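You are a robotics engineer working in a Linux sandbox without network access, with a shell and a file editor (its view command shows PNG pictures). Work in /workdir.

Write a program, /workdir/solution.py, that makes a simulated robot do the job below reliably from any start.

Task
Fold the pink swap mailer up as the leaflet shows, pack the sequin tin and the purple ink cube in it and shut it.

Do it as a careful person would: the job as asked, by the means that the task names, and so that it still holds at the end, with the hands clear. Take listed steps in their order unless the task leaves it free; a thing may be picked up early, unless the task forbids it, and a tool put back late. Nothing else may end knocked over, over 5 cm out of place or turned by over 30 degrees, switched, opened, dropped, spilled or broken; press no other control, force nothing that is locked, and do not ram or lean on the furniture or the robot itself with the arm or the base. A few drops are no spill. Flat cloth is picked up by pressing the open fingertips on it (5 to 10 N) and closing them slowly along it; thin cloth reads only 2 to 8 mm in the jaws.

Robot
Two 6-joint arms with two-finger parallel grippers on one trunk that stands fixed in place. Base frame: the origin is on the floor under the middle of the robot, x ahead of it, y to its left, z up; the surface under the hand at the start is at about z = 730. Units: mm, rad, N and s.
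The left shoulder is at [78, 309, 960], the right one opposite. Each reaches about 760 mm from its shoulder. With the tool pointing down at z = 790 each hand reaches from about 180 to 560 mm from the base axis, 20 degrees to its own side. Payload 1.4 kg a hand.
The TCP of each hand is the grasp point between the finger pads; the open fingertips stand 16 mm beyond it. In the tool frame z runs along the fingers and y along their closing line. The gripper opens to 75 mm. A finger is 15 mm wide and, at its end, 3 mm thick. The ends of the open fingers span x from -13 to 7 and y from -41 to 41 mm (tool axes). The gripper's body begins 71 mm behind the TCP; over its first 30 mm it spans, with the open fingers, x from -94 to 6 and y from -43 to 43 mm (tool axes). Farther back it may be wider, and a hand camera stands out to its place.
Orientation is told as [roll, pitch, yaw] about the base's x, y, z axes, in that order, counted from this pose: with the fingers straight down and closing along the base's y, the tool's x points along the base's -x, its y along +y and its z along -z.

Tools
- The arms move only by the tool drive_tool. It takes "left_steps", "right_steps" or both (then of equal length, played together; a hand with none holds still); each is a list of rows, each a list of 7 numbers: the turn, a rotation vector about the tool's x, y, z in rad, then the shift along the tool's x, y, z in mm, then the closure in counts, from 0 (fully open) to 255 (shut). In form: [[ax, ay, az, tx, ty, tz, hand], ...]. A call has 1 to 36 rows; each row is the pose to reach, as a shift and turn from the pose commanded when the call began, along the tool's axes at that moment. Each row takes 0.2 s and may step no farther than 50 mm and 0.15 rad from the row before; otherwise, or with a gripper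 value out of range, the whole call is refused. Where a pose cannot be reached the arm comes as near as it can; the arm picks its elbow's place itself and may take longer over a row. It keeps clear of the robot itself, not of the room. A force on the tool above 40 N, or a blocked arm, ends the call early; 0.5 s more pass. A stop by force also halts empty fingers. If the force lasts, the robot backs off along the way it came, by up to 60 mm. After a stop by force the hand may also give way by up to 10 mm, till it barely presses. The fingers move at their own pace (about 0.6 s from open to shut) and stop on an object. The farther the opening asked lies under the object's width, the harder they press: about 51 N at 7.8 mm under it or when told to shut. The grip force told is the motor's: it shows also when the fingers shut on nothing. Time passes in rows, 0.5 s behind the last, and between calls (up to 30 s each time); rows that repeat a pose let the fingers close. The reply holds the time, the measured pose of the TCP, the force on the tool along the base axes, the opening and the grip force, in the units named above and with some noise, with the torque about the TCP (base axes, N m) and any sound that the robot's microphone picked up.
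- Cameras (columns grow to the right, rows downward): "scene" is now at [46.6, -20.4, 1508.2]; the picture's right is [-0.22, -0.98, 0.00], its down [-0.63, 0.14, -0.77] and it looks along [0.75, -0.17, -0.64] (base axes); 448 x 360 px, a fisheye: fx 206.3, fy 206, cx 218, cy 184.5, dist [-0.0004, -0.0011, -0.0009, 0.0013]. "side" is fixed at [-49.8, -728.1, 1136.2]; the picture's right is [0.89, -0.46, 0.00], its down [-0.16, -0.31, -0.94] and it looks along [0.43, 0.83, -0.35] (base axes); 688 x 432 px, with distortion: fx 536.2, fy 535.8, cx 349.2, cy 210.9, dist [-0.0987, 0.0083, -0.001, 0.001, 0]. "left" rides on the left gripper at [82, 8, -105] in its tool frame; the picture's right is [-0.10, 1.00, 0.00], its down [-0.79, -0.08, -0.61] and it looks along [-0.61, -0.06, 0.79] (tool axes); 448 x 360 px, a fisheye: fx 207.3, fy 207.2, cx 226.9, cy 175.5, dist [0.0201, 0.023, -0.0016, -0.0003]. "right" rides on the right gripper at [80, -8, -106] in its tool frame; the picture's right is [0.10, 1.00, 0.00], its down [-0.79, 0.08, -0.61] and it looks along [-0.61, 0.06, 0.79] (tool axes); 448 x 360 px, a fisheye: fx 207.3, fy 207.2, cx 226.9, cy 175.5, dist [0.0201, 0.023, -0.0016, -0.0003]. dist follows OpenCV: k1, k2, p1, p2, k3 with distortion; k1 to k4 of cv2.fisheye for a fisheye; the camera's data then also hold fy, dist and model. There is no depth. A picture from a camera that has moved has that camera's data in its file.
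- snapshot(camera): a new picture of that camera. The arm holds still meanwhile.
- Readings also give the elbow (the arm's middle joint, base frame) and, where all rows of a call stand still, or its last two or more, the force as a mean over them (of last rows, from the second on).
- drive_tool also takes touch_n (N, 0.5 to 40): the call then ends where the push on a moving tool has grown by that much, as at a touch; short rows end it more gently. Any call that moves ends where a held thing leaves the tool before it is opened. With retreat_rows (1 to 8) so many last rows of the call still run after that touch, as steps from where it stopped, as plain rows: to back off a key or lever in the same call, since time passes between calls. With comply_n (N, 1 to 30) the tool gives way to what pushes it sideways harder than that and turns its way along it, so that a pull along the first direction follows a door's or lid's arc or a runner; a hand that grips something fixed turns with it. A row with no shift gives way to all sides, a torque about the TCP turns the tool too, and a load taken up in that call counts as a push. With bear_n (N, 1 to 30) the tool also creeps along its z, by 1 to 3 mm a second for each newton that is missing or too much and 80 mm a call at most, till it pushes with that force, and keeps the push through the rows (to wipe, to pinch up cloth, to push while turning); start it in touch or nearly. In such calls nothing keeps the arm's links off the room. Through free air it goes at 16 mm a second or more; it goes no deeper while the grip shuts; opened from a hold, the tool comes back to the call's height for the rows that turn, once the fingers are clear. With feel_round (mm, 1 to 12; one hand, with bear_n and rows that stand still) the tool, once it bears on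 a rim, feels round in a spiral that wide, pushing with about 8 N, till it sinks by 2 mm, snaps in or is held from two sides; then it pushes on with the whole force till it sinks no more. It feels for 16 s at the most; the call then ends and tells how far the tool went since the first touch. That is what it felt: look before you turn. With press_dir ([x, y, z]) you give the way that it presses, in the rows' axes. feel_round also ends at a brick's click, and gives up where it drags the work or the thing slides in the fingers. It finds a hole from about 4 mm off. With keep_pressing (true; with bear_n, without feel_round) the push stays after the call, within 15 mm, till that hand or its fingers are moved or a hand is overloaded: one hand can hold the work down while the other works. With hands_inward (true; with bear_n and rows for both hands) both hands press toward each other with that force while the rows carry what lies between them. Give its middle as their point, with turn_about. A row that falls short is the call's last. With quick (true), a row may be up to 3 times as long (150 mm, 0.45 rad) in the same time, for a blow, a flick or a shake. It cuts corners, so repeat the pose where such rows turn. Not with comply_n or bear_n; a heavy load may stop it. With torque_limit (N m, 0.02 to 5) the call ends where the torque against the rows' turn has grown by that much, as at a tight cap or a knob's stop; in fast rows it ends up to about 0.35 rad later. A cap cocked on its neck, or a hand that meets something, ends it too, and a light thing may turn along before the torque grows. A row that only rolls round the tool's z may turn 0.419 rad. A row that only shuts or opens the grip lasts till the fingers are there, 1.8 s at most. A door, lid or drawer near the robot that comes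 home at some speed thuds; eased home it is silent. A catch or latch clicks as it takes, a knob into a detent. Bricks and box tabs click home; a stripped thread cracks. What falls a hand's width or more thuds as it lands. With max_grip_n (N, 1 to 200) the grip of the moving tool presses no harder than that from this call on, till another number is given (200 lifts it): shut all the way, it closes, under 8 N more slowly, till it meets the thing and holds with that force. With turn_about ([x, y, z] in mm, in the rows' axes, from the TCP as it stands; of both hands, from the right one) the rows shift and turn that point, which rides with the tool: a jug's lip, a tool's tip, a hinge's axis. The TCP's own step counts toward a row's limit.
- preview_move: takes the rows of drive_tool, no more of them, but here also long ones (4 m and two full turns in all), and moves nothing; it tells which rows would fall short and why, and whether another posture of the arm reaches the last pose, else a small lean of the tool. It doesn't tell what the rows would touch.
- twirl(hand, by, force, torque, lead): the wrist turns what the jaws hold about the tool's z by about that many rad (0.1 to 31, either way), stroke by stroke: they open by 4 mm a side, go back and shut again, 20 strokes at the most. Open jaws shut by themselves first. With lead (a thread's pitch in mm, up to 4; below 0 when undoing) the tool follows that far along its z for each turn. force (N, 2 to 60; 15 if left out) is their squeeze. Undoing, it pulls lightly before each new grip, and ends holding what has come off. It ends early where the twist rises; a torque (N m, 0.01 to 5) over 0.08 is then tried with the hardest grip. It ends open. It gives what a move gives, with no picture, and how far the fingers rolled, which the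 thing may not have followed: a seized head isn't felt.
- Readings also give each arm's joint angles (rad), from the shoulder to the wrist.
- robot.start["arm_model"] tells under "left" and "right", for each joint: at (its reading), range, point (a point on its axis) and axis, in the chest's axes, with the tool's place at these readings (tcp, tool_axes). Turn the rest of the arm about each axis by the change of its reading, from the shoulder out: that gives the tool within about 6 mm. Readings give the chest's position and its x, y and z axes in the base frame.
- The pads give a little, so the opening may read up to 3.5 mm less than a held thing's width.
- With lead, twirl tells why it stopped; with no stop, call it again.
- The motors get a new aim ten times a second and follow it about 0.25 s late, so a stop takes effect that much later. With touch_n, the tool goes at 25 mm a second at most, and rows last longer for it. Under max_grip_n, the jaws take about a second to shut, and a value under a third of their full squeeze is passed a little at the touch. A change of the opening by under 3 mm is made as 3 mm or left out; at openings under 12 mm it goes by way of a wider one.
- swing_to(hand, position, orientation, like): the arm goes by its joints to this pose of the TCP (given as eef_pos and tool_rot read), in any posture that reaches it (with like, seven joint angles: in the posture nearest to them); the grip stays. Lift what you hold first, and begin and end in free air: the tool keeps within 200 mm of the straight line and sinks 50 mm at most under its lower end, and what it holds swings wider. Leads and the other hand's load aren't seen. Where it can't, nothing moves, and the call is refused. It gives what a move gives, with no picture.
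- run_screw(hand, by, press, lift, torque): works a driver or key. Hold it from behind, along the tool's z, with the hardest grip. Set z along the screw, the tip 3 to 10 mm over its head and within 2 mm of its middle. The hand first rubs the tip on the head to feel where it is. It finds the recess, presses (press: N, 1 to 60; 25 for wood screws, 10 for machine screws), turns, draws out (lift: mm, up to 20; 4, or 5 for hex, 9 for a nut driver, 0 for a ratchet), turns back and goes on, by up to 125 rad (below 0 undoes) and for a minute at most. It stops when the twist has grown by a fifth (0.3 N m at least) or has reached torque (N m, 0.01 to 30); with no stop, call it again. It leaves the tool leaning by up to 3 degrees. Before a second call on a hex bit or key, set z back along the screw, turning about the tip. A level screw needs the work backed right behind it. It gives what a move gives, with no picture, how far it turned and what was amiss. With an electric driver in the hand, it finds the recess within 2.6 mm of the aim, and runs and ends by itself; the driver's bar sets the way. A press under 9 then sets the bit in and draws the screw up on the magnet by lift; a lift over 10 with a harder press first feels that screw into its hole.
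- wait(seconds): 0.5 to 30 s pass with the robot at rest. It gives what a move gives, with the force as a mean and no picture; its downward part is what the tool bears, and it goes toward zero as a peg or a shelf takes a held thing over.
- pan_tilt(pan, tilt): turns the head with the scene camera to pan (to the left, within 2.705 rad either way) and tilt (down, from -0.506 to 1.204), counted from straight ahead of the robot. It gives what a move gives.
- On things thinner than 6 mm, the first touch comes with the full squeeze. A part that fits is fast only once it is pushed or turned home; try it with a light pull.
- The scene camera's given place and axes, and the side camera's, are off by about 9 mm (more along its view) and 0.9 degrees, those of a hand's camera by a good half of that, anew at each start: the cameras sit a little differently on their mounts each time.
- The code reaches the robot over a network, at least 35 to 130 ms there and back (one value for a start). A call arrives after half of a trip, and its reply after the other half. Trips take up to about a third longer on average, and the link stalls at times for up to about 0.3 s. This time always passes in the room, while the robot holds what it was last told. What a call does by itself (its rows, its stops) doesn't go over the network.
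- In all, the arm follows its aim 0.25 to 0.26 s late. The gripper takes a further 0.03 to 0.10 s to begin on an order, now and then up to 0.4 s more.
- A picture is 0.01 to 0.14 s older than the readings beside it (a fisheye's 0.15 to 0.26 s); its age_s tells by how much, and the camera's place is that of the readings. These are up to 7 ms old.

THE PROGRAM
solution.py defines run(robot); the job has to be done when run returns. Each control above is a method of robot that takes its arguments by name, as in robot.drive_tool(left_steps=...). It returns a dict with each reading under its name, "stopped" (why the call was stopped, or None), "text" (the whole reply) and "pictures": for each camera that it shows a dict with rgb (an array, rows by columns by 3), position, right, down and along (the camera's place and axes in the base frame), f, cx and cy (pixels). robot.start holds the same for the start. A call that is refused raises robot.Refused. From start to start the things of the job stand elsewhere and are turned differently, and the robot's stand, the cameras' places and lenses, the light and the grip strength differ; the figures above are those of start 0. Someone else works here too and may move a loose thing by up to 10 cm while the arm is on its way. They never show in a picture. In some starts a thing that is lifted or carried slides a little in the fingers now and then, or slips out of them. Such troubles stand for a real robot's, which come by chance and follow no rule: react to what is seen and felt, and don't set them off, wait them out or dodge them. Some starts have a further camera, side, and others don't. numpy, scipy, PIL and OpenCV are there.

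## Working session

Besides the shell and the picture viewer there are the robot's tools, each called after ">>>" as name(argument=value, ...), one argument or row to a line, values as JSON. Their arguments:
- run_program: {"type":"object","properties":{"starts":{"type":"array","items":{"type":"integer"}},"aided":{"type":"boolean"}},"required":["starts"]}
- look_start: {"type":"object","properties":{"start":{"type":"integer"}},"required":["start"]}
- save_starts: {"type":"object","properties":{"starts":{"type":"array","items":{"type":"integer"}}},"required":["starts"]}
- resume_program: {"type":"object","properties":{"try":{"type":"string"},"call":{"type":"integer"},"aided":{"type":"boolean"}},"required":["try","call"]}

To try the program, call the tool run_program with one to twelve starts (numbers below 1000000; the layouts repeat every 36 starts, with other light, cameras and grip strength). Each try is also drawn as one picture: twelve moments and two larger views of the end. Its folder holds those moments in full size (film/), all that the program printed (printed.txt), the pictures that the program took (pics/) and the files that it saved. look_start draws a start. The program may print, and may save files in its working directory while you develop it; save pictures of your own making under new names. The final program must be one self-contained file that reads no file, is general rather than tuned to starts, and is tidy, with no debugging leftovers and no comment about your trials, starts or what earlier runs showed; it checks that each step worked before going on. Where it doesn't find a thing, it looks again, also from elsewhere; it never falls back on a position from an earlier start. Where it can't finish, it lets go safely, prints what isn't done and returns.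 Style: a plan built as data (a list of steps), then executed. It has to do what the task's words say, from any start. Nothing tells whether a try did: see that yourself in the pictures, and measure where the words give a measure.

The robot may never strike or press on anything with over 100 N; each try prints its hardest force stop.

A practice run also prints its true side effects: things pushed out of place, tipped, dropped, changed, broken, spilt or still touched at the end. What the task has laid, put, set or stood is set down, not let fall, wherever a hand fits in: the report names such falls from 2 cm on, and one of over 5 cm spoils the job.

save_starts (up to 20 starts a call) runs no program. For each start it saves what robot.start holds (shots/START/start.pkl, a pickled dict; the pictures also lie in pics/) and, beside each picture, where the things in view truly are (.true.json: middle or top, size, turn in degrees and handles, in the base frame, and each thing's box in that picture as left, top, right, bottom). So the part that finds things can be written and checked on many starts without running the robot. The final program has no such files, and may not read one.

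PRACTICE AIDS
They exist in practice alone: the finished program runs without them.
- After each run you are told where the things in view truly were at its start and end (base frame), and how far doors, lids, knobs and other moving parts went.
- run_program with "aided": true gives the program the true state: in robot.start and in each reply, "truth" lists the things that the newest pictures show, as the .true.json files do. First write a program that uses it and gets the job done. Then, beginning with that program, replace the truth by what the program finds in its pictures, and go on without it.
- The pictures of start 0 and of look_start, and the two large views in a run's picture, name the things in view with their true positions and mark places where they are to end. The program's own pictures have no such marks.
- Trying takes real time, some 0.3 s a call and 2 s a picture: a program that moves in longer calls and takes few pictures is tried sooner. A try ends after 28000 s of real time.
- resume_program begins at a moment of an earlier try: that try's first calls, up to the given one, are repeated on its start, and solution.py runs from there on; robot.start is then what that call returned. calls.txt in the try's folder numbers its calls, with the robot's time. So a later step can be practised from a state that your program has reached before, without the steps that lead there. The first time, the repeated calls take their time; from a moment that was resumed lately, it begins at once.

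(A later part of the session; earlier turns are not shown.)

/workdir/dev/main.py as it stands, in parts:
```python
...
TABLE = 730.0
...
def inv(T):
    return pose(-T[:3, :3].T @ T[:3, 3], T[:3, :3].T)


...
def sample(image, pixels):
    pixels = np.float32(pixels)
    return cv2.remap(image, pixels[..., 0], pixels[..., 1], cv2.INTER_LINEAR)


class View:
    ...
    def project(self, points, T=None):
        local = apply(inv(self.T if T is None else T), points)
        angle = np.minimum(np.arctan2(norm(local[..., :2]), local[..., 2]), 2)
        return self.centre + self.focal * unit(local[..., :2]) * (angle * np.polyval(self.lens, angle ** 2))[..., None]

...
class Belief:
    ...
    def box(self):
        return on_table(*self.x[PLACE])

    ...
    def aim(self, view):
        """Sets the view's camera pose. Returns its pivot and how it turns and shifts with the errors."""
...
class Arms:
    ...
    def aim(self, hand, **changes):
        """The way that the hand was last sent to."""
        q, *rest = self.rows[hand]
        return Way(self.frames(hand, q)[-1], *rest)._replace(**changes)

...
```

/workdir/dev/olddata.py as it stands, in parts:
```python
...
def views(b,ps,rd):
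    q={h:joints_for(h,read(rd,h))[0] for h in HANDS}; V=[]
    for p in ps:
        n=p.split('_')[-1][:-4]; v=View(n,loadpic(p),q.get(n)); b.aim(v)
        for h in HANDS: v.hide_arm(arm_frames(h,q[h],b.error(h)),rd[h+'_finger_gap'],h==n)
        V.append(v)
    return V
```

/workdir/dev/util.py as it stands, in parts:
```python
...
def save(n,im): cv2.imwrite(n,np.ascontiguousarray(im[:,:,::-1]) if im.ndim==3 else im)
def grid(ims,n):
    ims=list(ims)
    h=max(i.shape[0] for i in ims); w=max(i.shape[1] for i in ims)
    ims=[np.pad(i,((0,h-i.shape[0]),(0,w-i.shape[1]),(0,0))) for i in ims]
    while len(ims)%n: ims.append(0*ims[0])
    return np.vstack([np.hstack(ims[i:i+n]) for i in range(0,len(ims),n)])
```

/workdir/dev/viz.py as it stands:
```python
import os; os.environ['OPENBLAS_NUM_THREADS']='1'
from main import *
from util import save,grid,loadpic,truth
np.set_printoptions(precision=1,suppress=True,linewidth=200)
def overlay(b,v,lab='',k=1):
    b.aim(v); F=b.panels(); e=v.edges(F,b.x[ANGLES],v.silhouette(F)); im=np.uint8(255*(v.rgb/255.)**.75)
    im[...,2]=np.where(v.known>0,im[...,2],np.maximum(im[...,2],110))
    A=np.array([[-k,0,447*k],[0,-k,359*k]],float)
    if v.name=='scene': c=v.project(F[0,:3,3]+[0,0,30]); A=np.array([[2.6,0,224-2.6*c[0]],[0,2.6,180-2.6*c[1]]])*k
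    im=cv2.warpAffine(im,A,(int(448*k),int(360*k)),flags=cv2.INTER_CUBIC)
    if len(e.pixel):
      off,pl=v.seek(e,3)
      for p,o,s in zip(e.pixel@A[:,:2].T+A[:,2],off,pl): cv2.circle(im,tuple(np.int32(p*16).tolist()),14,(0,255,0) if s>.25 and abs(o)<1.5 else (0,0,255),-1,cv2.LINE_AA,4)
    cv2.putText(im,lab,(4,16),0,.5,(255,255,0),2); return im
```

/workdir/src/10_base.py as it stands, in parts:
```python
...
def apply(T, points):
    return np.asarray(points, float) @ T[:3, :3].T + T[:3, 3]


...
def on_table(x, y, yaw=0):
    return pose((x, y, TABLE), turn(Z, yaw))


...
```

View /tmp/a.jpg

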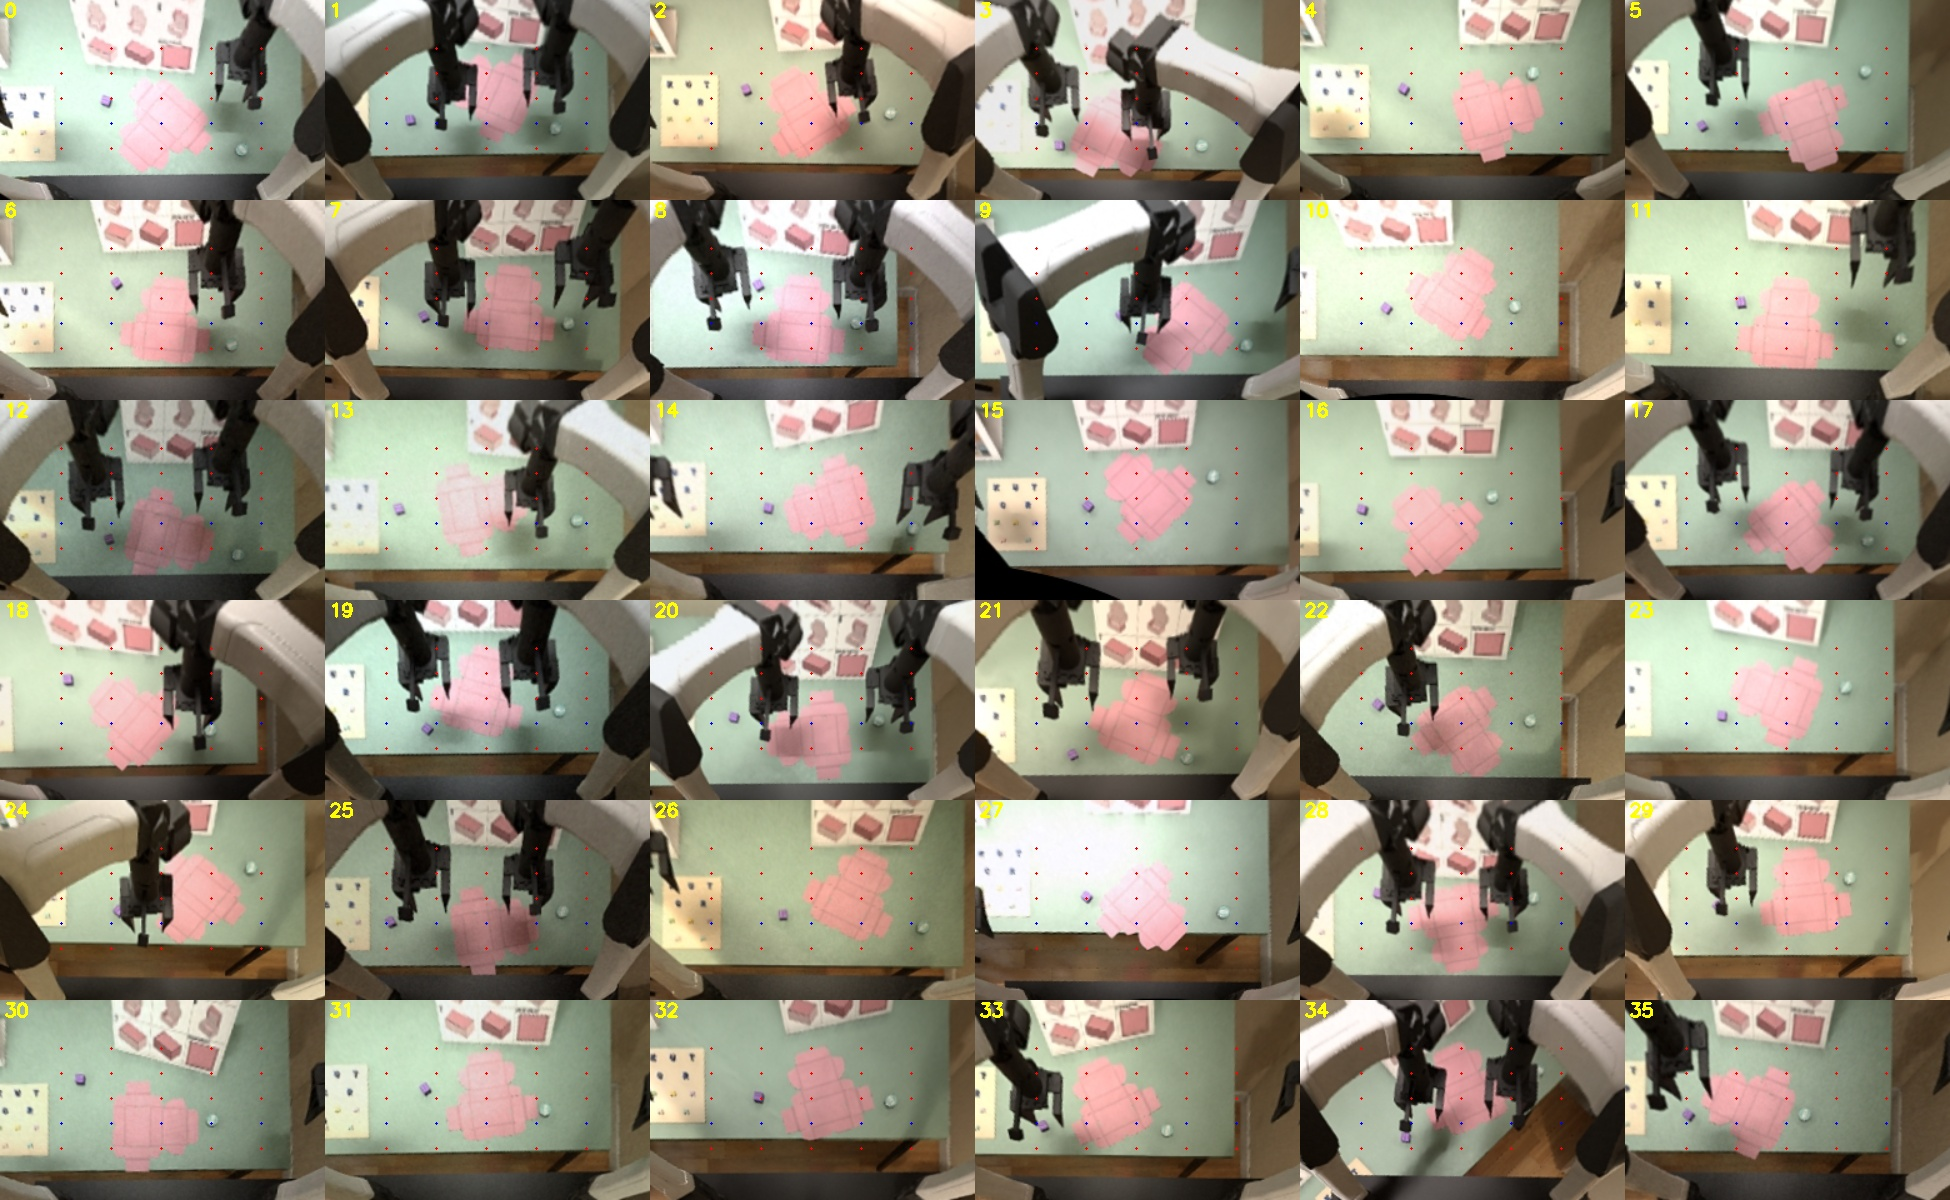

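>>> run_program(
  starts=[12,20,34,24,3],
  aided=true,
)

```text
start 12: the program ran to its end; ended at 80 s after 49 calls; force stops 0; side effects: none; picture: runs/060_start12/film.png
truly, at the start (base frame, mm): pink swap mailer middle [358.0, 24.0, 731.0], turned 166.0 degrees; sequin tin middle [263.0, -312.0, 739.0], turned -10.0 degrees; pink swap mailer inside top [357.0, 20.0, 732.0], turned 166.0 degrees; purple ink cube middle [332.0, 199.0, 739.0], turned 107.0 degrees; pink swap mailer right front ear middle [278.0, 120.0, 731.0], turned to -0.0 degrees (shut 90.0, open 0.0); pink swap mailer lid middle [322.0, -120.0, 731.0], turned to -0.0 degrees (shut 90.0, open 0.0); pink swap mailer front wall middle [375.0, 97.0, 731.0], turned to 0.0 degrees (shut 90.0, open 0.0); pink swap mailer tuck flap middle [305.0, -189.0, 731.0], turned to -0.0 degrees (shut 90.0, open 0.0); pink swap mailer right lid wing middle [234.0, -101.0, 731.0], turned to 0.0 degrees (shut 90.0, open 0.0); pink swap mailer right outer wall middle [256.0, 49.0, 731.0], turned to -0.0 degrees (shut 90.0, open 0.0); pink swap mailer back wall middle [340.0, -49.0, 731.0], turned to -0.0 degrees (shut 90.0, open 0.0); pink swap mailer right wall top middle [230.0, 56.0, 731.0], turned to -0.0 degrees (shut 90.0, open 0.0); pink swap mailer left lid wing middle [409.0, -144.0, 731.0], turned to 0.0 degrees (shut 90.0, open 0.0); pink swap mailer right inner wall middle [205.0, 62.0, 731.0], turned to -0.0 degrees (shut 90.0, open 0.0); pink swap mailer right back ear middle [243.0, -23.0, 731.0], turned to 0.0 degrees (shut 90.0, open 0.0); pink swap mailer left back ear middle [437.0, -71.0, 731.0], turned to 0.0 degrees (shut 90.0, open 0.0)
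truly, at the end (base frame, mm): pink swap mailer middle [358.0, 24.0, 731.0], turned 166.0 degrees; sequin tin middle [263.0, -312.0, 739.0], turned -10.0 degrees; pink swap mailer inside top [357.0, 20.0, 732.0], turned 166.0 degrees; purple ink cube middle [332.0, 199.0, 739.0], turned 107.0 degrees; pink swap mailer right front ear middle [278.0, 120.0, 731.0], turned to -0.0 degrees (shut 90.0, open 0.0); pink swap mailer front wall middle [375.0, 97.0, 731.0], turned to 0.0 degrees (shut 90.0, open 0.0); pink swap mailer tuck flap middle [305.0, -189.0, 731.0], turned to -0.0 degrees (shut 90.0, open 0.0); pink swap mailer right outer wall middle [256.0, 49.0, 731.0], turned to -0.0 degrees (shut 90.0, open 0.0); pink swap mailer right wall top middle [230.0, 56.0, 731.0], turned to -0.0 degrees (shut 90.0, open 0.0); pink swap mailer right inner wall middle [205.0, 62.0, 731.0], turned to -0.0 degrees (shut 90.0, open 0.0); pink swap mailer left front ear middle [472.0, 72.0, 731.0], turned to -0.0 degrees (shut 90.0, open 0.0); pink swap mailer lid middle [322.0, -120.0, 731.0], turned to -0.0 degrees (shut 90.0, open 0.0); pink swap mailer right lid wing middle [234.0, -101.0, 731.0], turned to 0.0 degrees (shut 90.0, open 0.0); pink swap mailer left lid wing middle [409.0, -144.0, 731.0], turned to 0.0 degrees (shut 90.0, open 0.0); pink swap mailer left outer wall middle [459.0, -1.0, 731.0], turned to -0.0 degrees (shut 90.0, open 0.0); pink swap mailer right back ear middle [243.0, -23.0, 731.0], turned to 0.0 degrees (shut 90.0, open 0.0)
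truly, parts that move: pink swap mailer right front ear turns from 90 (shut) to 0 (open) degrees: -0 at the start, -0 to -0 on the way, -0 at the end; pink swap mailer lid turns from 90 (shut) to 0 (open) degrees: -0 at the start, -0 to -0 on the way, -0 at the end; pink swap mailer front wall turns from 90 (shut) to 0 (open) degrees: 0 at the start, 0 to 0 on the way, 0 at the end; pink swap mailer tuck flap turns from 90 (shut) to 0 (open) degrees: -0 at the start, -0 to -0 on the way, -0 at the end; pink swap mailer right lid wing turns from 90 (shut) to 0 (open) degrees: 0 at the start, 0 to 0 on the way, 0 at the end; pink swap mailer right outer wall turns from 90 (shut) to 0 (open) degrees: -0 at the start, -0 to -0 on the way, -0 at the end; pink swap mailer back wall turns from 90 (shut) to 0 (open) degrees: -0 at the start, -0 to -0 on the way, -0 at the end; pink swap mailer right wall top turns from 90 (shut) to 0 (open) degrees: -0 at the start, -0 to -0 on the way, -0 at the end
an arm would come too near the robot itself

start 20: the program ran to its end; ended at 79 s after 51 calls; force stops 0; side effects: none; picture: runs/060_start20/film.png
truly, at the start (base frame, mm): pink swap mailer middle [384.0, -64.0, 731.0], turned 5.0 degrees; sequin tin middle [437.0, -279.0, 739.0], turned -120.0 degrees; pink swap mailer inside top [384.0, -60.0, 732.0], turned 5.0 degrees; purple ink cube middle [452.0, 303.0, 739.0], turned 77.0 degrees; pink swap mailer left lid wing middle [282.0, 79.0, 731.0], turned to 0.0 degrees (shut 90.0, open 0.0); pink swap mailer lid middle [372.0, 84.0, 731.0], turned to -0.0 degrees (shut 90.0, open 0.0); pink swap mailer tuck flap middle [367.0, 155.0, 731.0], turned to -0.0 degrees (shut 90.0, open 0.0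); pink swap mailer left front ear middle [290.0, -145.0, 731.0], turned to -0.0 degrees (shut 90.0, open 0.0); pink swap mailer front wall middle [390.0, -138.0, 731.0], turned to 0.0 degrees (shut 90.0, open 0.0); pink swap mailer back wall middle [378.0, 11.0, 731.0], turned to -0.0 degrees (shut 90.0, open 0.0); pink swap mailer left back ear middle [278.0, 1.0, 731.0], turned to 0.0 degrees (shut 90.0, open 0.0); pink swap mailer right lid wing middle [462.0, 93.0, 731.0], turned to 0.0 degrees (shut 90.0, open 0.0); pink swap mailer left outer wall middle [279.0, -72.0, 731.0], turned to -0.0 degrees (shut 90.0, open 0.0); pink swap mailer left wall top middle [253.0, -74.0, 731.0], turned to -0.0 degrees (shut 90.0, open 0.0); pink swap mailer left inner wall middle [227.0, -76.0, 731.0], turned to -0.0 degrees (shut 90.0, open 0.0); pink swap mailer right front ear middle [490.0, -129.0, 731.0], turned to -0.0 degrees (shut 90.0, open 0.0)
truly, at the end (base frame, mm): pink swap mailer middle [384.0, -64.0, 731.0], turned 5.0 degrees; sequin tin middle [437.0, -279.0, 739.0], turned -120.0 degrees; pink swap mailer inside top [384.0, -60.0, 732.0], turned 5.0 degrees; purple ink cube middle [452.0, 303.0, 739.0], turned 77.0 degrees; pink swap mailer front wall middle [390.0, -138.0, 731.0], turned to 0.0 degrees (shut 90.0, open 0.0); pink swap mailer right front ear middle [490.0, -129.0, 731.0], turned to -0.0 degrees (shut 90.0, open 0.0); pink swap mailer tuck flap middle [367.0, 155.0, 731.0], turned to -0.0 degrees (shut 90.0, open 0.0); pink swap mailer left front ear middle [290.0, -145.0, 731.0], turned to -0.0 degrees (shut 90.0, open 0.0); pink swap mailer right lid wing middle [462.0, 93.0, 731.0], turned to 0.0 degrees (shut 90.0, open 0.0); letter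 t sticker middle [492.0, 510.0, 738.0], turned -90.0 degrees; pink swap mailer lid middle [372.0, 84.0, 731.0], turned to -0.0 degrees (shut 90.0, open 0.0); letter r sticker middle [422.0, 535.0, 738.0], turned -90.0 degrees; pink swap mailer right outer wall middle [488.0, -56.0, 731.0], turned to -0.0 degrees (shut 90.0, open 0.0); pink swap mailer right wall top middle [515.0, -54.0, 731.0], turned to -0.0 degrees (shut 90.0, open 0.0); pink swap mailer right inner wall middle [540.0, -52.0, 731.0], turned to -0.0 degrees (shut 90.0, open 0.0); pink swap mailer left outer wall middle [279.0, -72.0, 731.0], turned to -0.0 degrees (shut 90.0, open 0.0)
truly, parts that move: pink swap mailer left lid wing turns from 90 (shut) to 0 (open) degrees: 0 at the start, 0 to 0 on the way, 0 at the end; pink swap mailer lid turns from 90 (shut) to 0 (open) degrees: -0 at the start, -0 to -0 on the way, -0 at the end; pink swap mailer tuck flap turns from 90 (shut) to 0 (open) degrees: -0 at the start, -0 to -0 on the way, -0 at the end; pink swap mailer left front ear turns from 90 (shut) to 0 (open) degrees: -0 at the start, -0 to -0 on the way, -0 at the end; pink swap mailer front wall turns from 90 (shut) to 0 (open) degrees: 0 at the start, 0 to 0 on the way, 0 at the end; pink swap mailer back wall turns from 90 (shut) to 0 (open) degrees: -0 at the start, -0 to -0 on the way, -0 at the end; pink swap mailer left back ear turns from 90 (shut) to 0 (open) degrees: 0 at the start, 0 to 0 on the way, 0 at the end; pink swap mailer right lid wing turns from 90 (shut) to 0 (open) degrees: 0 at the start, 0 to 0 on the way, 0 at the end

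start 34: the program ran to its end; ended at 81 s after 51 calls; force stops 0; side effects: none; picture: runs/060_start34/film.png
truly, at the start (base frame, mm): pink swap mailer middle [487.0, -36.0, 731.0], turned -65.0 degrees; sequin tin middle [611.0, -303.0, 739.0], turned 61.0 degrees; pink swap mailer inside top [491.0, -34.0, 732.0], turned -65.0 degrees; purple ink cube middle [337.0, 223.0, 739.0], turned 175.0 degrees; pink swap mailer left front ear middle [379.0, 25.0, 731.0], turned to -0.0 degrees (shut 90.0, open 0.0); pink swap mailer left inner wall middle [422.0, 107.0, 731.0], turned to -0.0 degrees (shut 90.0, open 0.0); pink swap mailer left wall top middle [432.0, 84.0, 731.0], turned to -0.0 degrees (shut 90.0, open 0.0); pink swap mailer left outer wall middle [443.0, 60.0, 731.0], turned to -0.0 degrees (shut 90.0, open 0.0); pink swap mailer front wall middle [419.0, -67.0, 731.0], turned to 0.0 degrees (shut 90.0, open 0.0); pink swap mailer left back ear middle [512.0, 86.0, 731.0], turned to 0.0 degrees (shut 90.0, open 0.0); pink swap mailer right front ear middle [463.0, -157.0, 731.0], turned to -0.0 degrees (shut 90.0, open 0.0); pink swap mailer right outer wall middle [531.0, -131.0, 731.0], turned to -0.0 degrees (shut 90.0, open 0.0); pink swap mailer back wall middle [555.0, -4.0, 731.0], turned to -0.0 degrees (shut 90.0, open 0.0); pink swap mailer left lid wing middle [587.0, 109.0, 731.0], turned to 0.0 degrees (shut 90.0, open 0.0); pink swap mailer right wall top middle [542.0, -155.0, 731.0], turned to -0.0 degrees (shut 90.0, open 0.0); pink swap mailer right inner wall middle [553.0, -178.0, 731.0], turned to -0.0 degrees (shut 90.0, open 0.0)
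truly, at the end (base frame, mm): pink swap mailer middle [487.0, -36.0, 731.0], turned -65.0 degrees; sequin tin middle [611.0, -303.0, 739.0], turned 61.0 degrees; pink swap mailer inside top [491.0, -34.0, 732.0], turned -65.0 degrees; purple ink cube middle [337.0, 223.0, 739.0], turned 175.0 degrees; pink swap mailer right inner wall middle [553.0, -178.0, 731.0], turned to -0.0 degrees (shut 90.0, open 0.0); pink swap mailer left inner wall middle [422.0, 107.0, 731.0], turned to -0.0 degrees (shut 90.0, open 0.0); pink swap mailer right wall top middle [542.0, -155.0, 731.0], turned to -0.0 degrees (shut 90.0, open 0.0); pink swap mailer left wall top middle [432.0, 84.0, 731.0], turned to -0.0 degrees (shut 90.0, open 0.0); pink swap mailer right outer wall middle [531.0, -131.0, 731.0], turned to -0.0 degrees (shut 90.0, open 0.0); pink swap mailer left outer wall middle [443.0, 60.0, 731.0], turned to -0.0 degrees (shut 90.0, open 0.0); pink swap mailer right back ear middle [596.0, -96.0, 731.0], turned to 0.0 degrees (shut 90.0, open 0.0); pink swap mailer left front ear middle [379.0, 25.0, 731.0], turned to -0.0 degrees (shut 90.0, open 0.0); pink swap mailer right front ear middle [463.0, -157.0, 731.0], turned to -0.0 degrees (shut 90.0, open 0.0); pink swap mailer left back ear middle [512.0, 86.0, 731.0], turned to 0.0 degrees (shut 90.0, open 0.0); letter t sticker middle [199.0, 426.0, 738.0], turned -45.0 degrees; purple pennant middle [100.0, 327.0, 738.0], turned -45.0 degrees
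truly, parts that move: pink swap mailer left front ear turns from 90 (shut) to 0 (open) degrees: -0 at the start, -0 to -0 on the way, -0 at the end; pink swap mailer left inner wall turns from 90 (shut) to 0 (open) degrees: -0 at the start, -0 to -0 on the way, -0 at the end; pink swap mailer left wall top turns from 90 (shut) to 0 (open) degrees: -0 at the start, -0 to -0 on the way, -0 at the end; pink swap mailer left outer wall turns from 90 (shut) to 0 (open) degrees: -0 at the start, -0 to -0 on the way, -0 at the end; pink swap mailer front wall turns from 90 (shut) to 0 (open) degrees: 0 at the start, 0 to 0 on the way, 0 at the end; pink swap mailer left back ear turns from 90 (shut) to 0 (open) degrees: 0 at the start, 0 to 0 on the way, 0 at the end; pink swap mailer right front ear turns from 90 (shut) to 0 (open) degrees: -0 at the start, -0 to -0 on the way, -0 at the end; pink swap mailer right outer wall turns from 90 (shut) to 0 (open) degrees: -0 at the start, -0 to -0 on the way, -0 at the end

start 24: the program ran to its end; ended at 74 s after 52 calls; force stops 0; side effects: none; picture: runs/060_start24/film.png
truly, at the start (base frame, mm): pink swap mailer middle [556.0, -187.0, 731.0], turned 51.0 degrees; sequin tin middle [635.0, -370.0, 739.0], turned 170.0 degrees; pink swap mailer inside top [553.0, -185.0, 732.0], turned 51.0 degrees; purple ink cube middle [453.0, 155.0, 739.0], turned 139.0 degrees; pink swap mailer tuck flap middle [385.0, -50.0, 731.0], turned to -0.0 degrees (shut 90.0, open 0.0); pink swap mailer lid middle [440.0, -94.0, 731.0], turned to -0.0 degrees (shut 90.0, open 0.0); pink swap mailer left lid wing middle [382.0, -163.0, 731.0], turned to 0.0 degrees (shut 90.0, open 0.0); pink swap mailer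 right lid wing middle [495.0, -23.0, 731.0], turned to 0.0 degrees (shut 90.0, open 0.0); pink swap mailer back wall middle [498.0, -140.0, 731.0], turned to -0.0 degrees (shut 90.0, open 0.0); pink swap mailer left back ear middle [436.0, -220.0, 731.0], turned to 0.0 degrees (shut 90.0, open 0.0); pink swap mailer right back ear middle [562.0, -63.0, 731.0], turned to 0.0 degrees (shut 90.0, open 0.0); pink swap mailer left inner wall middle [458.0, -310.0, 731.0], turned to -0.0 degrees (shut 90.0, open 0.0); pink swap mailer left wall top middle [474.0, -290.0, 731.0], turned to -0.0 degrees (shut 90.0, open 0.0); pink swap mailer left outer wall middle [491.0, -269.0, 731.0], turned to -0.0 degrees (shut 90.0, open 0.0); pink swap mailer right outer wall middle [622.0, -106.0, 731.0], turned to -0.0 degrees (shut 90.0, open 0.0); pink swap mailer right wall top middle [639.0, -85.0, 731.0], turned to -0.0 degrees (shut 90.0, open 0.0)
truly, at the end (base frame, mm): pink swap mailer middle [556.0, -187.0, 731.0], turned 51.0 degrees; sequin tin middle [635.0, -370.0, 739.0], turned 170.0 degrees; pink swap mailer inside top [553.0, -185.0, 732.0], turned 51.0 degrees; purple ink cube middle [453.0, 155.0, 739.0], turned 139.0 degrees; pink swap mailer left front ear middle [551.0, -312.0, 731.0], turned to -0.0 degrees (shut 90.0, open 0.0); pink swap mailer front wall middle [614.0, -234.0, 731.0], turned to 0.0 degrees (shut 90.0, open 0.0); pink swap mailer left outer wall middle [491.0, -269.0, 731.0], turned to -0.0 degrees (shut 90.0, open 0.0); pink swap mailer left wall top middle [474.0, -290.0, 731.0], turned to -0.0 degrees (shut 90.0, open 0.0); pink swap mailer left inner wall middle [458.0, -310.0, 731.0], turned to -0.0 degrees (shut 90.0, open 0.0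); pink swap mailer right lid wing middle [495.0, -23.0, 731.0], turned to 0.0 degrees (shut 90.0, open 0.0); pink swap mailer tuck flap middle [385.0, -50.0, 731.0], turned to -0.0 degrees (shut 90.0, open 0.0); pink swap mailer right front ear middle [676.0, -155.0, 731.0], turned to -0.0 degrees (shut 90.0, open 0.0); pink swap mailer right back ear middle [562.0, -63.0, 731.0], turned to 0.0 degrees (shut 90.0, open 0.0); pink swap mailer left back ear middle [436.0, -220.0, 731.0], turned to 0.0 degrees (shut 90.0, open 0.0); pink swap mailer lid middle [440.0, -94.0, 731.0], turned to -0.0 degrees (shut 90.0, open 0.0); pink swap mailer back wall middle [498.0, -140.0, 731.0], turned to -0.0 degrees (shut 90.0, open 0.0)
truly, parts that move: pink swap mailer tuck flap turns from 90 (shut) to 0 (open) degrees: -0 at the start, -0 to -0 on the way, -0 at the end; pink swap mailer lid turns from 90 (shut) to 0 (open) degrees: -0 at the start, -0 to -0 on the way, -0 at the end; pink swap mailer left lid wing turns from 90 (shut) to 0 (open) degrees: 0 at the start, 0 to 0 on the way, 0 at the end; pink swap mailer right lid wing turns from 90 (shut) to 0 (open) degrees: 0 at the start, 0 to 0 on the way, 0 at the end; pink swap mailer back wall turns from 90 (shut) to 0 (open) degrees: -0 at the start, -0 to -0 on the way, -0 at the end; pink swap mailer left back ear turns from 90 (shut) to 0 (open) degrees: 0 at the start, 0 to 0 on the way, 0 at the end; pink swap mailer right back ear turns from 90 (shut) to 0 (open) degrees: 0 at the start, 0 to 0 on the way, 0 at the end; pink swap mailer left inner wall turns from 90 (shut) to 0 (open) degrees: -0 at the start, -0 to -0 on the way, -0 at the end
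the right hand cannot reach there

start 3: the program ran to its end; ended at 78 s after 49 calls; force stops 0; side effects: none; picture: runs/060_start3/film.png
truly, at the start (base frame, mm): pink swap mailer middle [379.0, 140.0, 731.0], turned 154.0 degrees; sequin tin middle [322.0, -252.0, 739.0], turned 106.0 degrees; pink swap mailer inside top [377.0, 137.0, 732.0], turned 154.0 degrees; purple ink cube middle [318.0, 309.0, 739.0], turned -180.0 degrees; pink swap mailer right front ear middle [321.0, 250.0, 731.0], turned to -0.0 degrees (shut 90.0, open 0.0); pink swap mailer tuck flap middle [284.0, -57.0, 731.0], turned to -0.0 degrees (shut 90.0, open 0.0); pink swap mailer lid middle [315.0, 6.0, 731.0], turned to -0.0 degrees (shut 90.0, open 0.0); pink swap mailer right outer wall middle [285.0, 186.0, 731.0], turned to -0.0 degrees (shut 90.0, open 0.0); pink swap mailer right lid wing middle [233.0, 44.0, 731.0], turned to 0.0 degrees (shut 90.0, open 0.0); pink swap mailer right wall top middle [261.0, 197.0, 731.0], turned to -0.0 degrees (shut 90.0, open 0.0); pink swap mailer front wall middle [412.0, 208.0, 731.0], turned to 0.0 degrees (shut 90.0, open 0.0); pink swap mailer right inner wall middle [238.0, 209.0, 731.0], turned to -0.0 degrees (shut 90.0, open 0.0); pink swap mailer back wall middle [347.0, 73.0, 731.0], turned to -0.0 degrees (shut 90.0, open 0.0); pink swap mailer left lid wing middle [395.0, -34.0, 731.0], turned to 0.0 degrees (shut 90.0, open 0.0); pink swap mailer right back ear middle [257.0, 118.0, 731.0], turned to 0.0 degrees (shut 90.0, open 0.0); pink swap mailer left back ear middle [438.0, 31.0, 731.0], turned to 0.0 degrees (shut 90.0, open 0.0)
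truly, at the end (base frame, mm): pink swap mailer middle [379.0, 140.0, 731.0], turned 154.0 degrees; sequin tin middle [322.0, -252.0, 739.0], turned 106.0 degrees; pink swap mailer inside top [377.0, 137.0, 732.0], turned 154.0 degrees; purple ink cube middle [318.0, 309.0, 739.0], turned -180.0 degrees; pink swap mailer right front ear middle [321.0, 250.0, 731.0], turned to -0.0 degrees (shut 90.0, open 0.0); pink swap mailer right wall top middle [261.0, 197.0, 731.0], turned to -0.0 degrees (shut 90.0, open 0.0); pink swap mailer right inner wall middle [238.0, 209.0, 731.0], turned to -0.0 degrees (shut 90.0, open 0.0); pink swap mailer right outer wall middle [285.0, 186.0, 731.0], turned to -0.0 degrees (shut 90.0, open 0.0); pink swap mailer front wall middle [412.0, 208.0, 731.0], turned to 0.0 degrees (shut 90.0, open 0.0); pink swap mailer right back ear middle [257.0, 118.0, 731.0], turned to 0.0 degrees (shut 90.0, open 0.0); pink swap mailer tuck flap middle [284.0, -57.0, 731.0], turned to -0.0 degrees (shut 90.0, open 0.0); purple pennant middle [402.0, 510.0, 738.0], turned -90.0 degrees; teal pennant middle [332.0, 535.0, 738.0], turned -90.0 degrees; pink swap mailer left lid wing middle [395.0, -34.0, 731.0], turned to 0.0 degrees (shut 90.0, open 0.0); pink swap mailer left front ear middle [501.0, 163.0, 731.0], turned to -0.0 degrees (shut 90.0, open 0.0); pink swap mailer back wall middle [347.0, 73.0, 731.0], turned to -0.0 degrees (shut 90.0, open 0.0)
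truly, parts that move: pink swap mailer right front ear turns from 90 (shut) to 0 (open) degrees: -0 at the start, -0 to -0 on the way, -0 at the end; pink swap mailer tuck flap turns from 90 (shut) to 0 (open) degrees: -0 at the start, -0 to -0 on the way, -0 at the end; pink swap mailer lid turns from 90 (shut) to 0 (open) degrees: -0 at the start, -0 to -0 on the way, -0 at the end; pink swap mailer right outer wall turns from 90 (shut) to 0 (open) degrees: -0 at the start, -0 to -0 on the way, -0 at the end; pink swap mailer right lid wing turns from 90 (shut) to 0 (open) degrees: 0 at the start, 0 to 0 on the way, 0 at the end; pink swap mailer right wall top turns from 90 (shut) to 0 (open) degrees: -0 at the start, -0 to -0 on the way, -0 at the end; pink swap mailer front wall turns from 90 (shut) to 0 (open) degrees: 0 at the start, 0 to 0 on the way, 0 at the end; pink swap mailer right inner wall turns from 90 (shut) to 0 (open) degrees: -0 at the start, -0 to -0 on the way, -0 at the end
an arm would come too near the robot itself
an arm would come too near the robot itself
```

```bash
cd /workdir/dev && for s in 12 20 34 24 3; do grep look ../runs/060_start$s/log.txt | awk '{printf "%s ",$5} END{print $0}' | cut -c1-190; done; cat > /tmp/a.py <<'E'
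import sys; sys.path.insert(0,'/workdir/dev')
from viz import *
import pickle,glob
ims=[]
for f in sorted(glob.glob('/workdir/runs/0[56]*/views.pkl')):
    b,V,T=pickle.load(open(f,'rb')); m=T['pink swap mailer']; G=b.box@inv(on_table(*m['centre'][:2],m['yaw']))
    for n,h in (('purple ink cube','left'),('sequin tin','right')):
        p=apply(G,T[n]['centre']); vs=[V[2]]+[v for v in V if v.name==h]
        for k in range(4):
            if k<len(vs):
                v=vs[k]; b.aim(v); g=np.stack(np.broadcast_arrays(p[0]-np.arange(-55,55,.55)[:,None],p[1]-np.arange(-55,55,.55),TABLE+18.5),-1); ims.append(sample(v.rgb,v.project(g))[15:-15])
            else: ims.append(0*ims[0])
save('/tmp/a.jpg',grid(ims,8))
E
python3 /tmp/a.py
```

```text
[0.95] [0.99] [0.99] [0.99] [0.96] [1.0] [0.97] [0.97] [0.99] [1.0] [0.99] [0.99] [0.96] [1.0] [1.0] [1.0] [0.99] 39 look calibrate:899 r [0.99] [351.  30. 167.] d [-7.1  6.2  0.6]   
[1.0] [1.0] [1.0] [0.99] [0.96] [0.99] [0.99] [1.0] [1.0] [1.0] [1.0] [0.99] [0.99] [0.97] [0.99] [1.0] [1.0] 39 look calibrate:899 r [1.0] [375. -57.   5.] d [-8.8  6.8  0.1]   
[1.0] [1.0] [0.99] [1.0] [0.96] [0.99] [1.0] [0.99] [0.99] [0.94] [1.0] [1.0] [0.99] [0.99] [0.99] [1.0] [1.0] 39 look calibrate:899 r [1.0] [480. -36. -66.] d [-7.2  0.2 -0.6]   
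[0.99] [1.0] [0.98] [0.83] [0.99] [1.0] [0.99] [0.96] [0.98] [1.0] [0.98] [0.72, [0.53, [0.98] [0.99] [1.0] [0.75, 42 look calibrate:899 rs [0.75, 0.86] [ 552. -183.   51.] d [-3.6  3.5  0.3
[0.99] [1.0] [0.96] [0.96] [0.94] [0.98] [0.98] [0.98] [0.98] [1.0] [0.7, [0.97] [0.87] [0.98] [0.73, [0.95] [0.86] 41 look calibrate:899 r [0.86] [378. 138. 154.] d [-0.8 -1.5 -0.1]   
```

View /tmp/a.jpg

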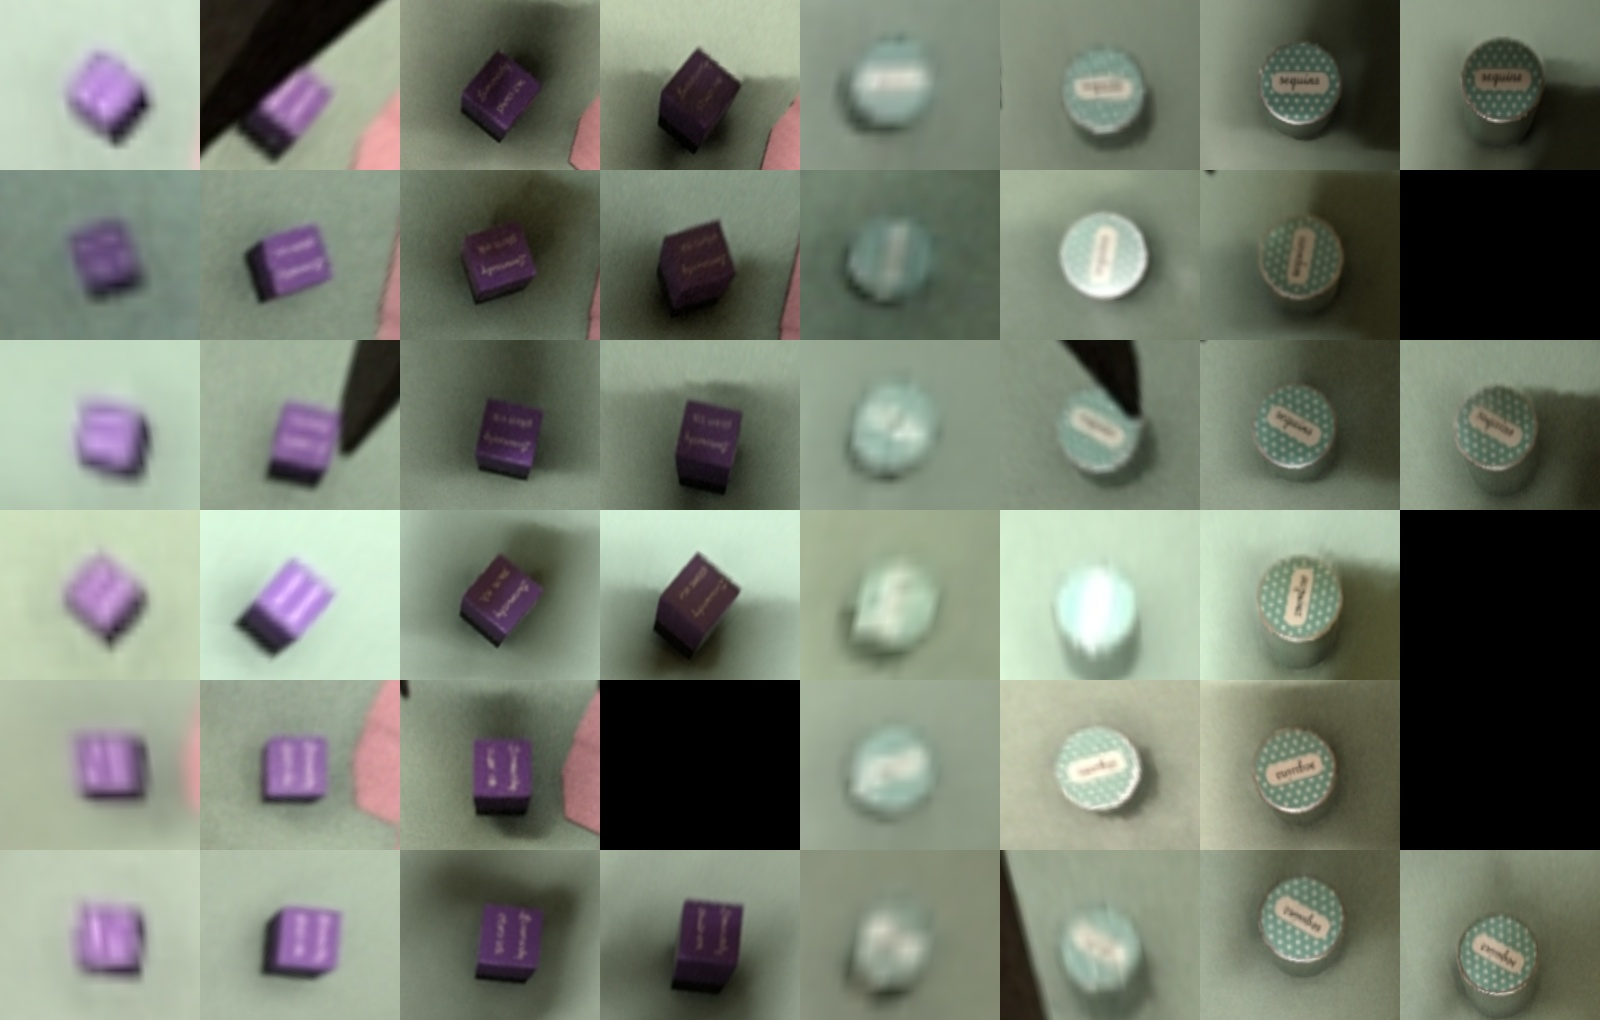

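```bash
cd /workdir/dev && grep -h look ../runs/060_start24/log.txt | sed -n '4p;10,17p' | cut -c1-100; grep -h look ../runs/060_start3/log.txt | sed -n '10,17p' | cut -c1-100; cat > /tmp/a.py <<'E'
import sys; sys.path.insert(0,'/workdir/dev')
from viz import *
import pickle,glob,re
ims=[]
for s in (24,3):
    for l in open(f'/workdir/runs/060_start{s}/log.txt'):
        m=re.match(r'(\d+) look \S+ \S+ \[(0\.\d+)',l)
        if m and float(m[2])<.9: ims.append(cv2.imread(f'/workdir/runs/060_start{s}/ov/{int(m[1]):04d}.jpg')[:,:448,::-1]); print(s,m[1],np.round(pickle.load(open(f'/workdir/runs/060_start{s}/ov/{int(m[1]):04d}.pkl','rb'))[1][0][1],2).tolist())
save('/tmp/a.jpg',grid(ims,4))
E
python3 /tmp/a.py
```

```text
11 look calibrate:899 l [0.83] [ 549. -182.   51.] d [-7.1  5.  -0.1]   
25 look calibrate:899 r [1.0] [ 550. -182.   51.] d [-6.5  5.   0.1]   
27 look calibrate:899 r [0.98] [ 551. -182.   51.] d [-4.9  5.1  0.3]   
30 look calibrate:899 rs [0.72, 0.87] [ 551. -182.   51.] d [-5.4  5.1  0.2]   
33 look calibrate:899 rs [0.53, 0.8] [ 551. -183.   51.] d [-4.7  3.6  0.1]   
35 look calibrate:899 r [0.98] [ 552. -184.   51.] d [-4.3  2.9  0.2]   
37 look calibrate:899 r [0.99] [ 552. -183.   51.] d [-3.6  3.8  0.3]   
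39 look calibrate:899 r [1.0] [ 552. -183.   51.] d [-4.   3.8  0.2]   
42 look calibrate:899 rs [0.75, 0.86] [ 552. -183.   51.] d [-3.6  3.5  0.3]   
25 look calibrate:899 r [1.0] [379. 140. 154.] d [ 0.3  0.  -0.1]   
28 look calibrate:899 rs [0.7, 0.85] [380. 139. 154.] d [ 0.9 -1.   0.1]   
30 look calibrate:899 r [0.97] [379. 138. 154.] d [-0.1 -1.6 -0. ]   
32 look calibrate:899 r [0.87] [378. 138. 154.] d [-0.7 -1.9 -0.1]   
34 look calibrate:899 r [0.98] [379. 138. 154.] d [-0.1 -2.2 -0. ]   
37 look calibrate:899 rs [0.73, 0.83] [377. 140. 154.] d [-1.8 -0.2 -0. ]   
39 look calibrate:899 r [0.95] [378. 139. 154.] d [-0.8 -1.4 -0.1]   
41 look calibrate:899 r [0.86] [378. 138. 154.] d [-0.8 -1.5 -0.1]   
24 11 [-0.28, 0.7, 1.59, 0.25, 0.28, 0.53]
24 30 [0.33, 0.57, 1.7, 0.38, 0.09, 1.22]
24 33 [0.16, 0.62, 1.58, 0.44, 0.01, -0.31]
24 42 [-0.38, 0.67, 1.77, 0.94, -1.06, -0.04]
3 28 [0.53, 0.19, 2.02, 0.75, -0.03, -0.07]
3 32 [1.01, 0.46, 2.04, -0.09, 0.16, -0.22]
3 37 [0.98, 0.86, 1.06, 0.87, -0.06, 1.51]
3 41 [0.23, 0.62, 1.43, 0.92, -0.4, -0.51]
```

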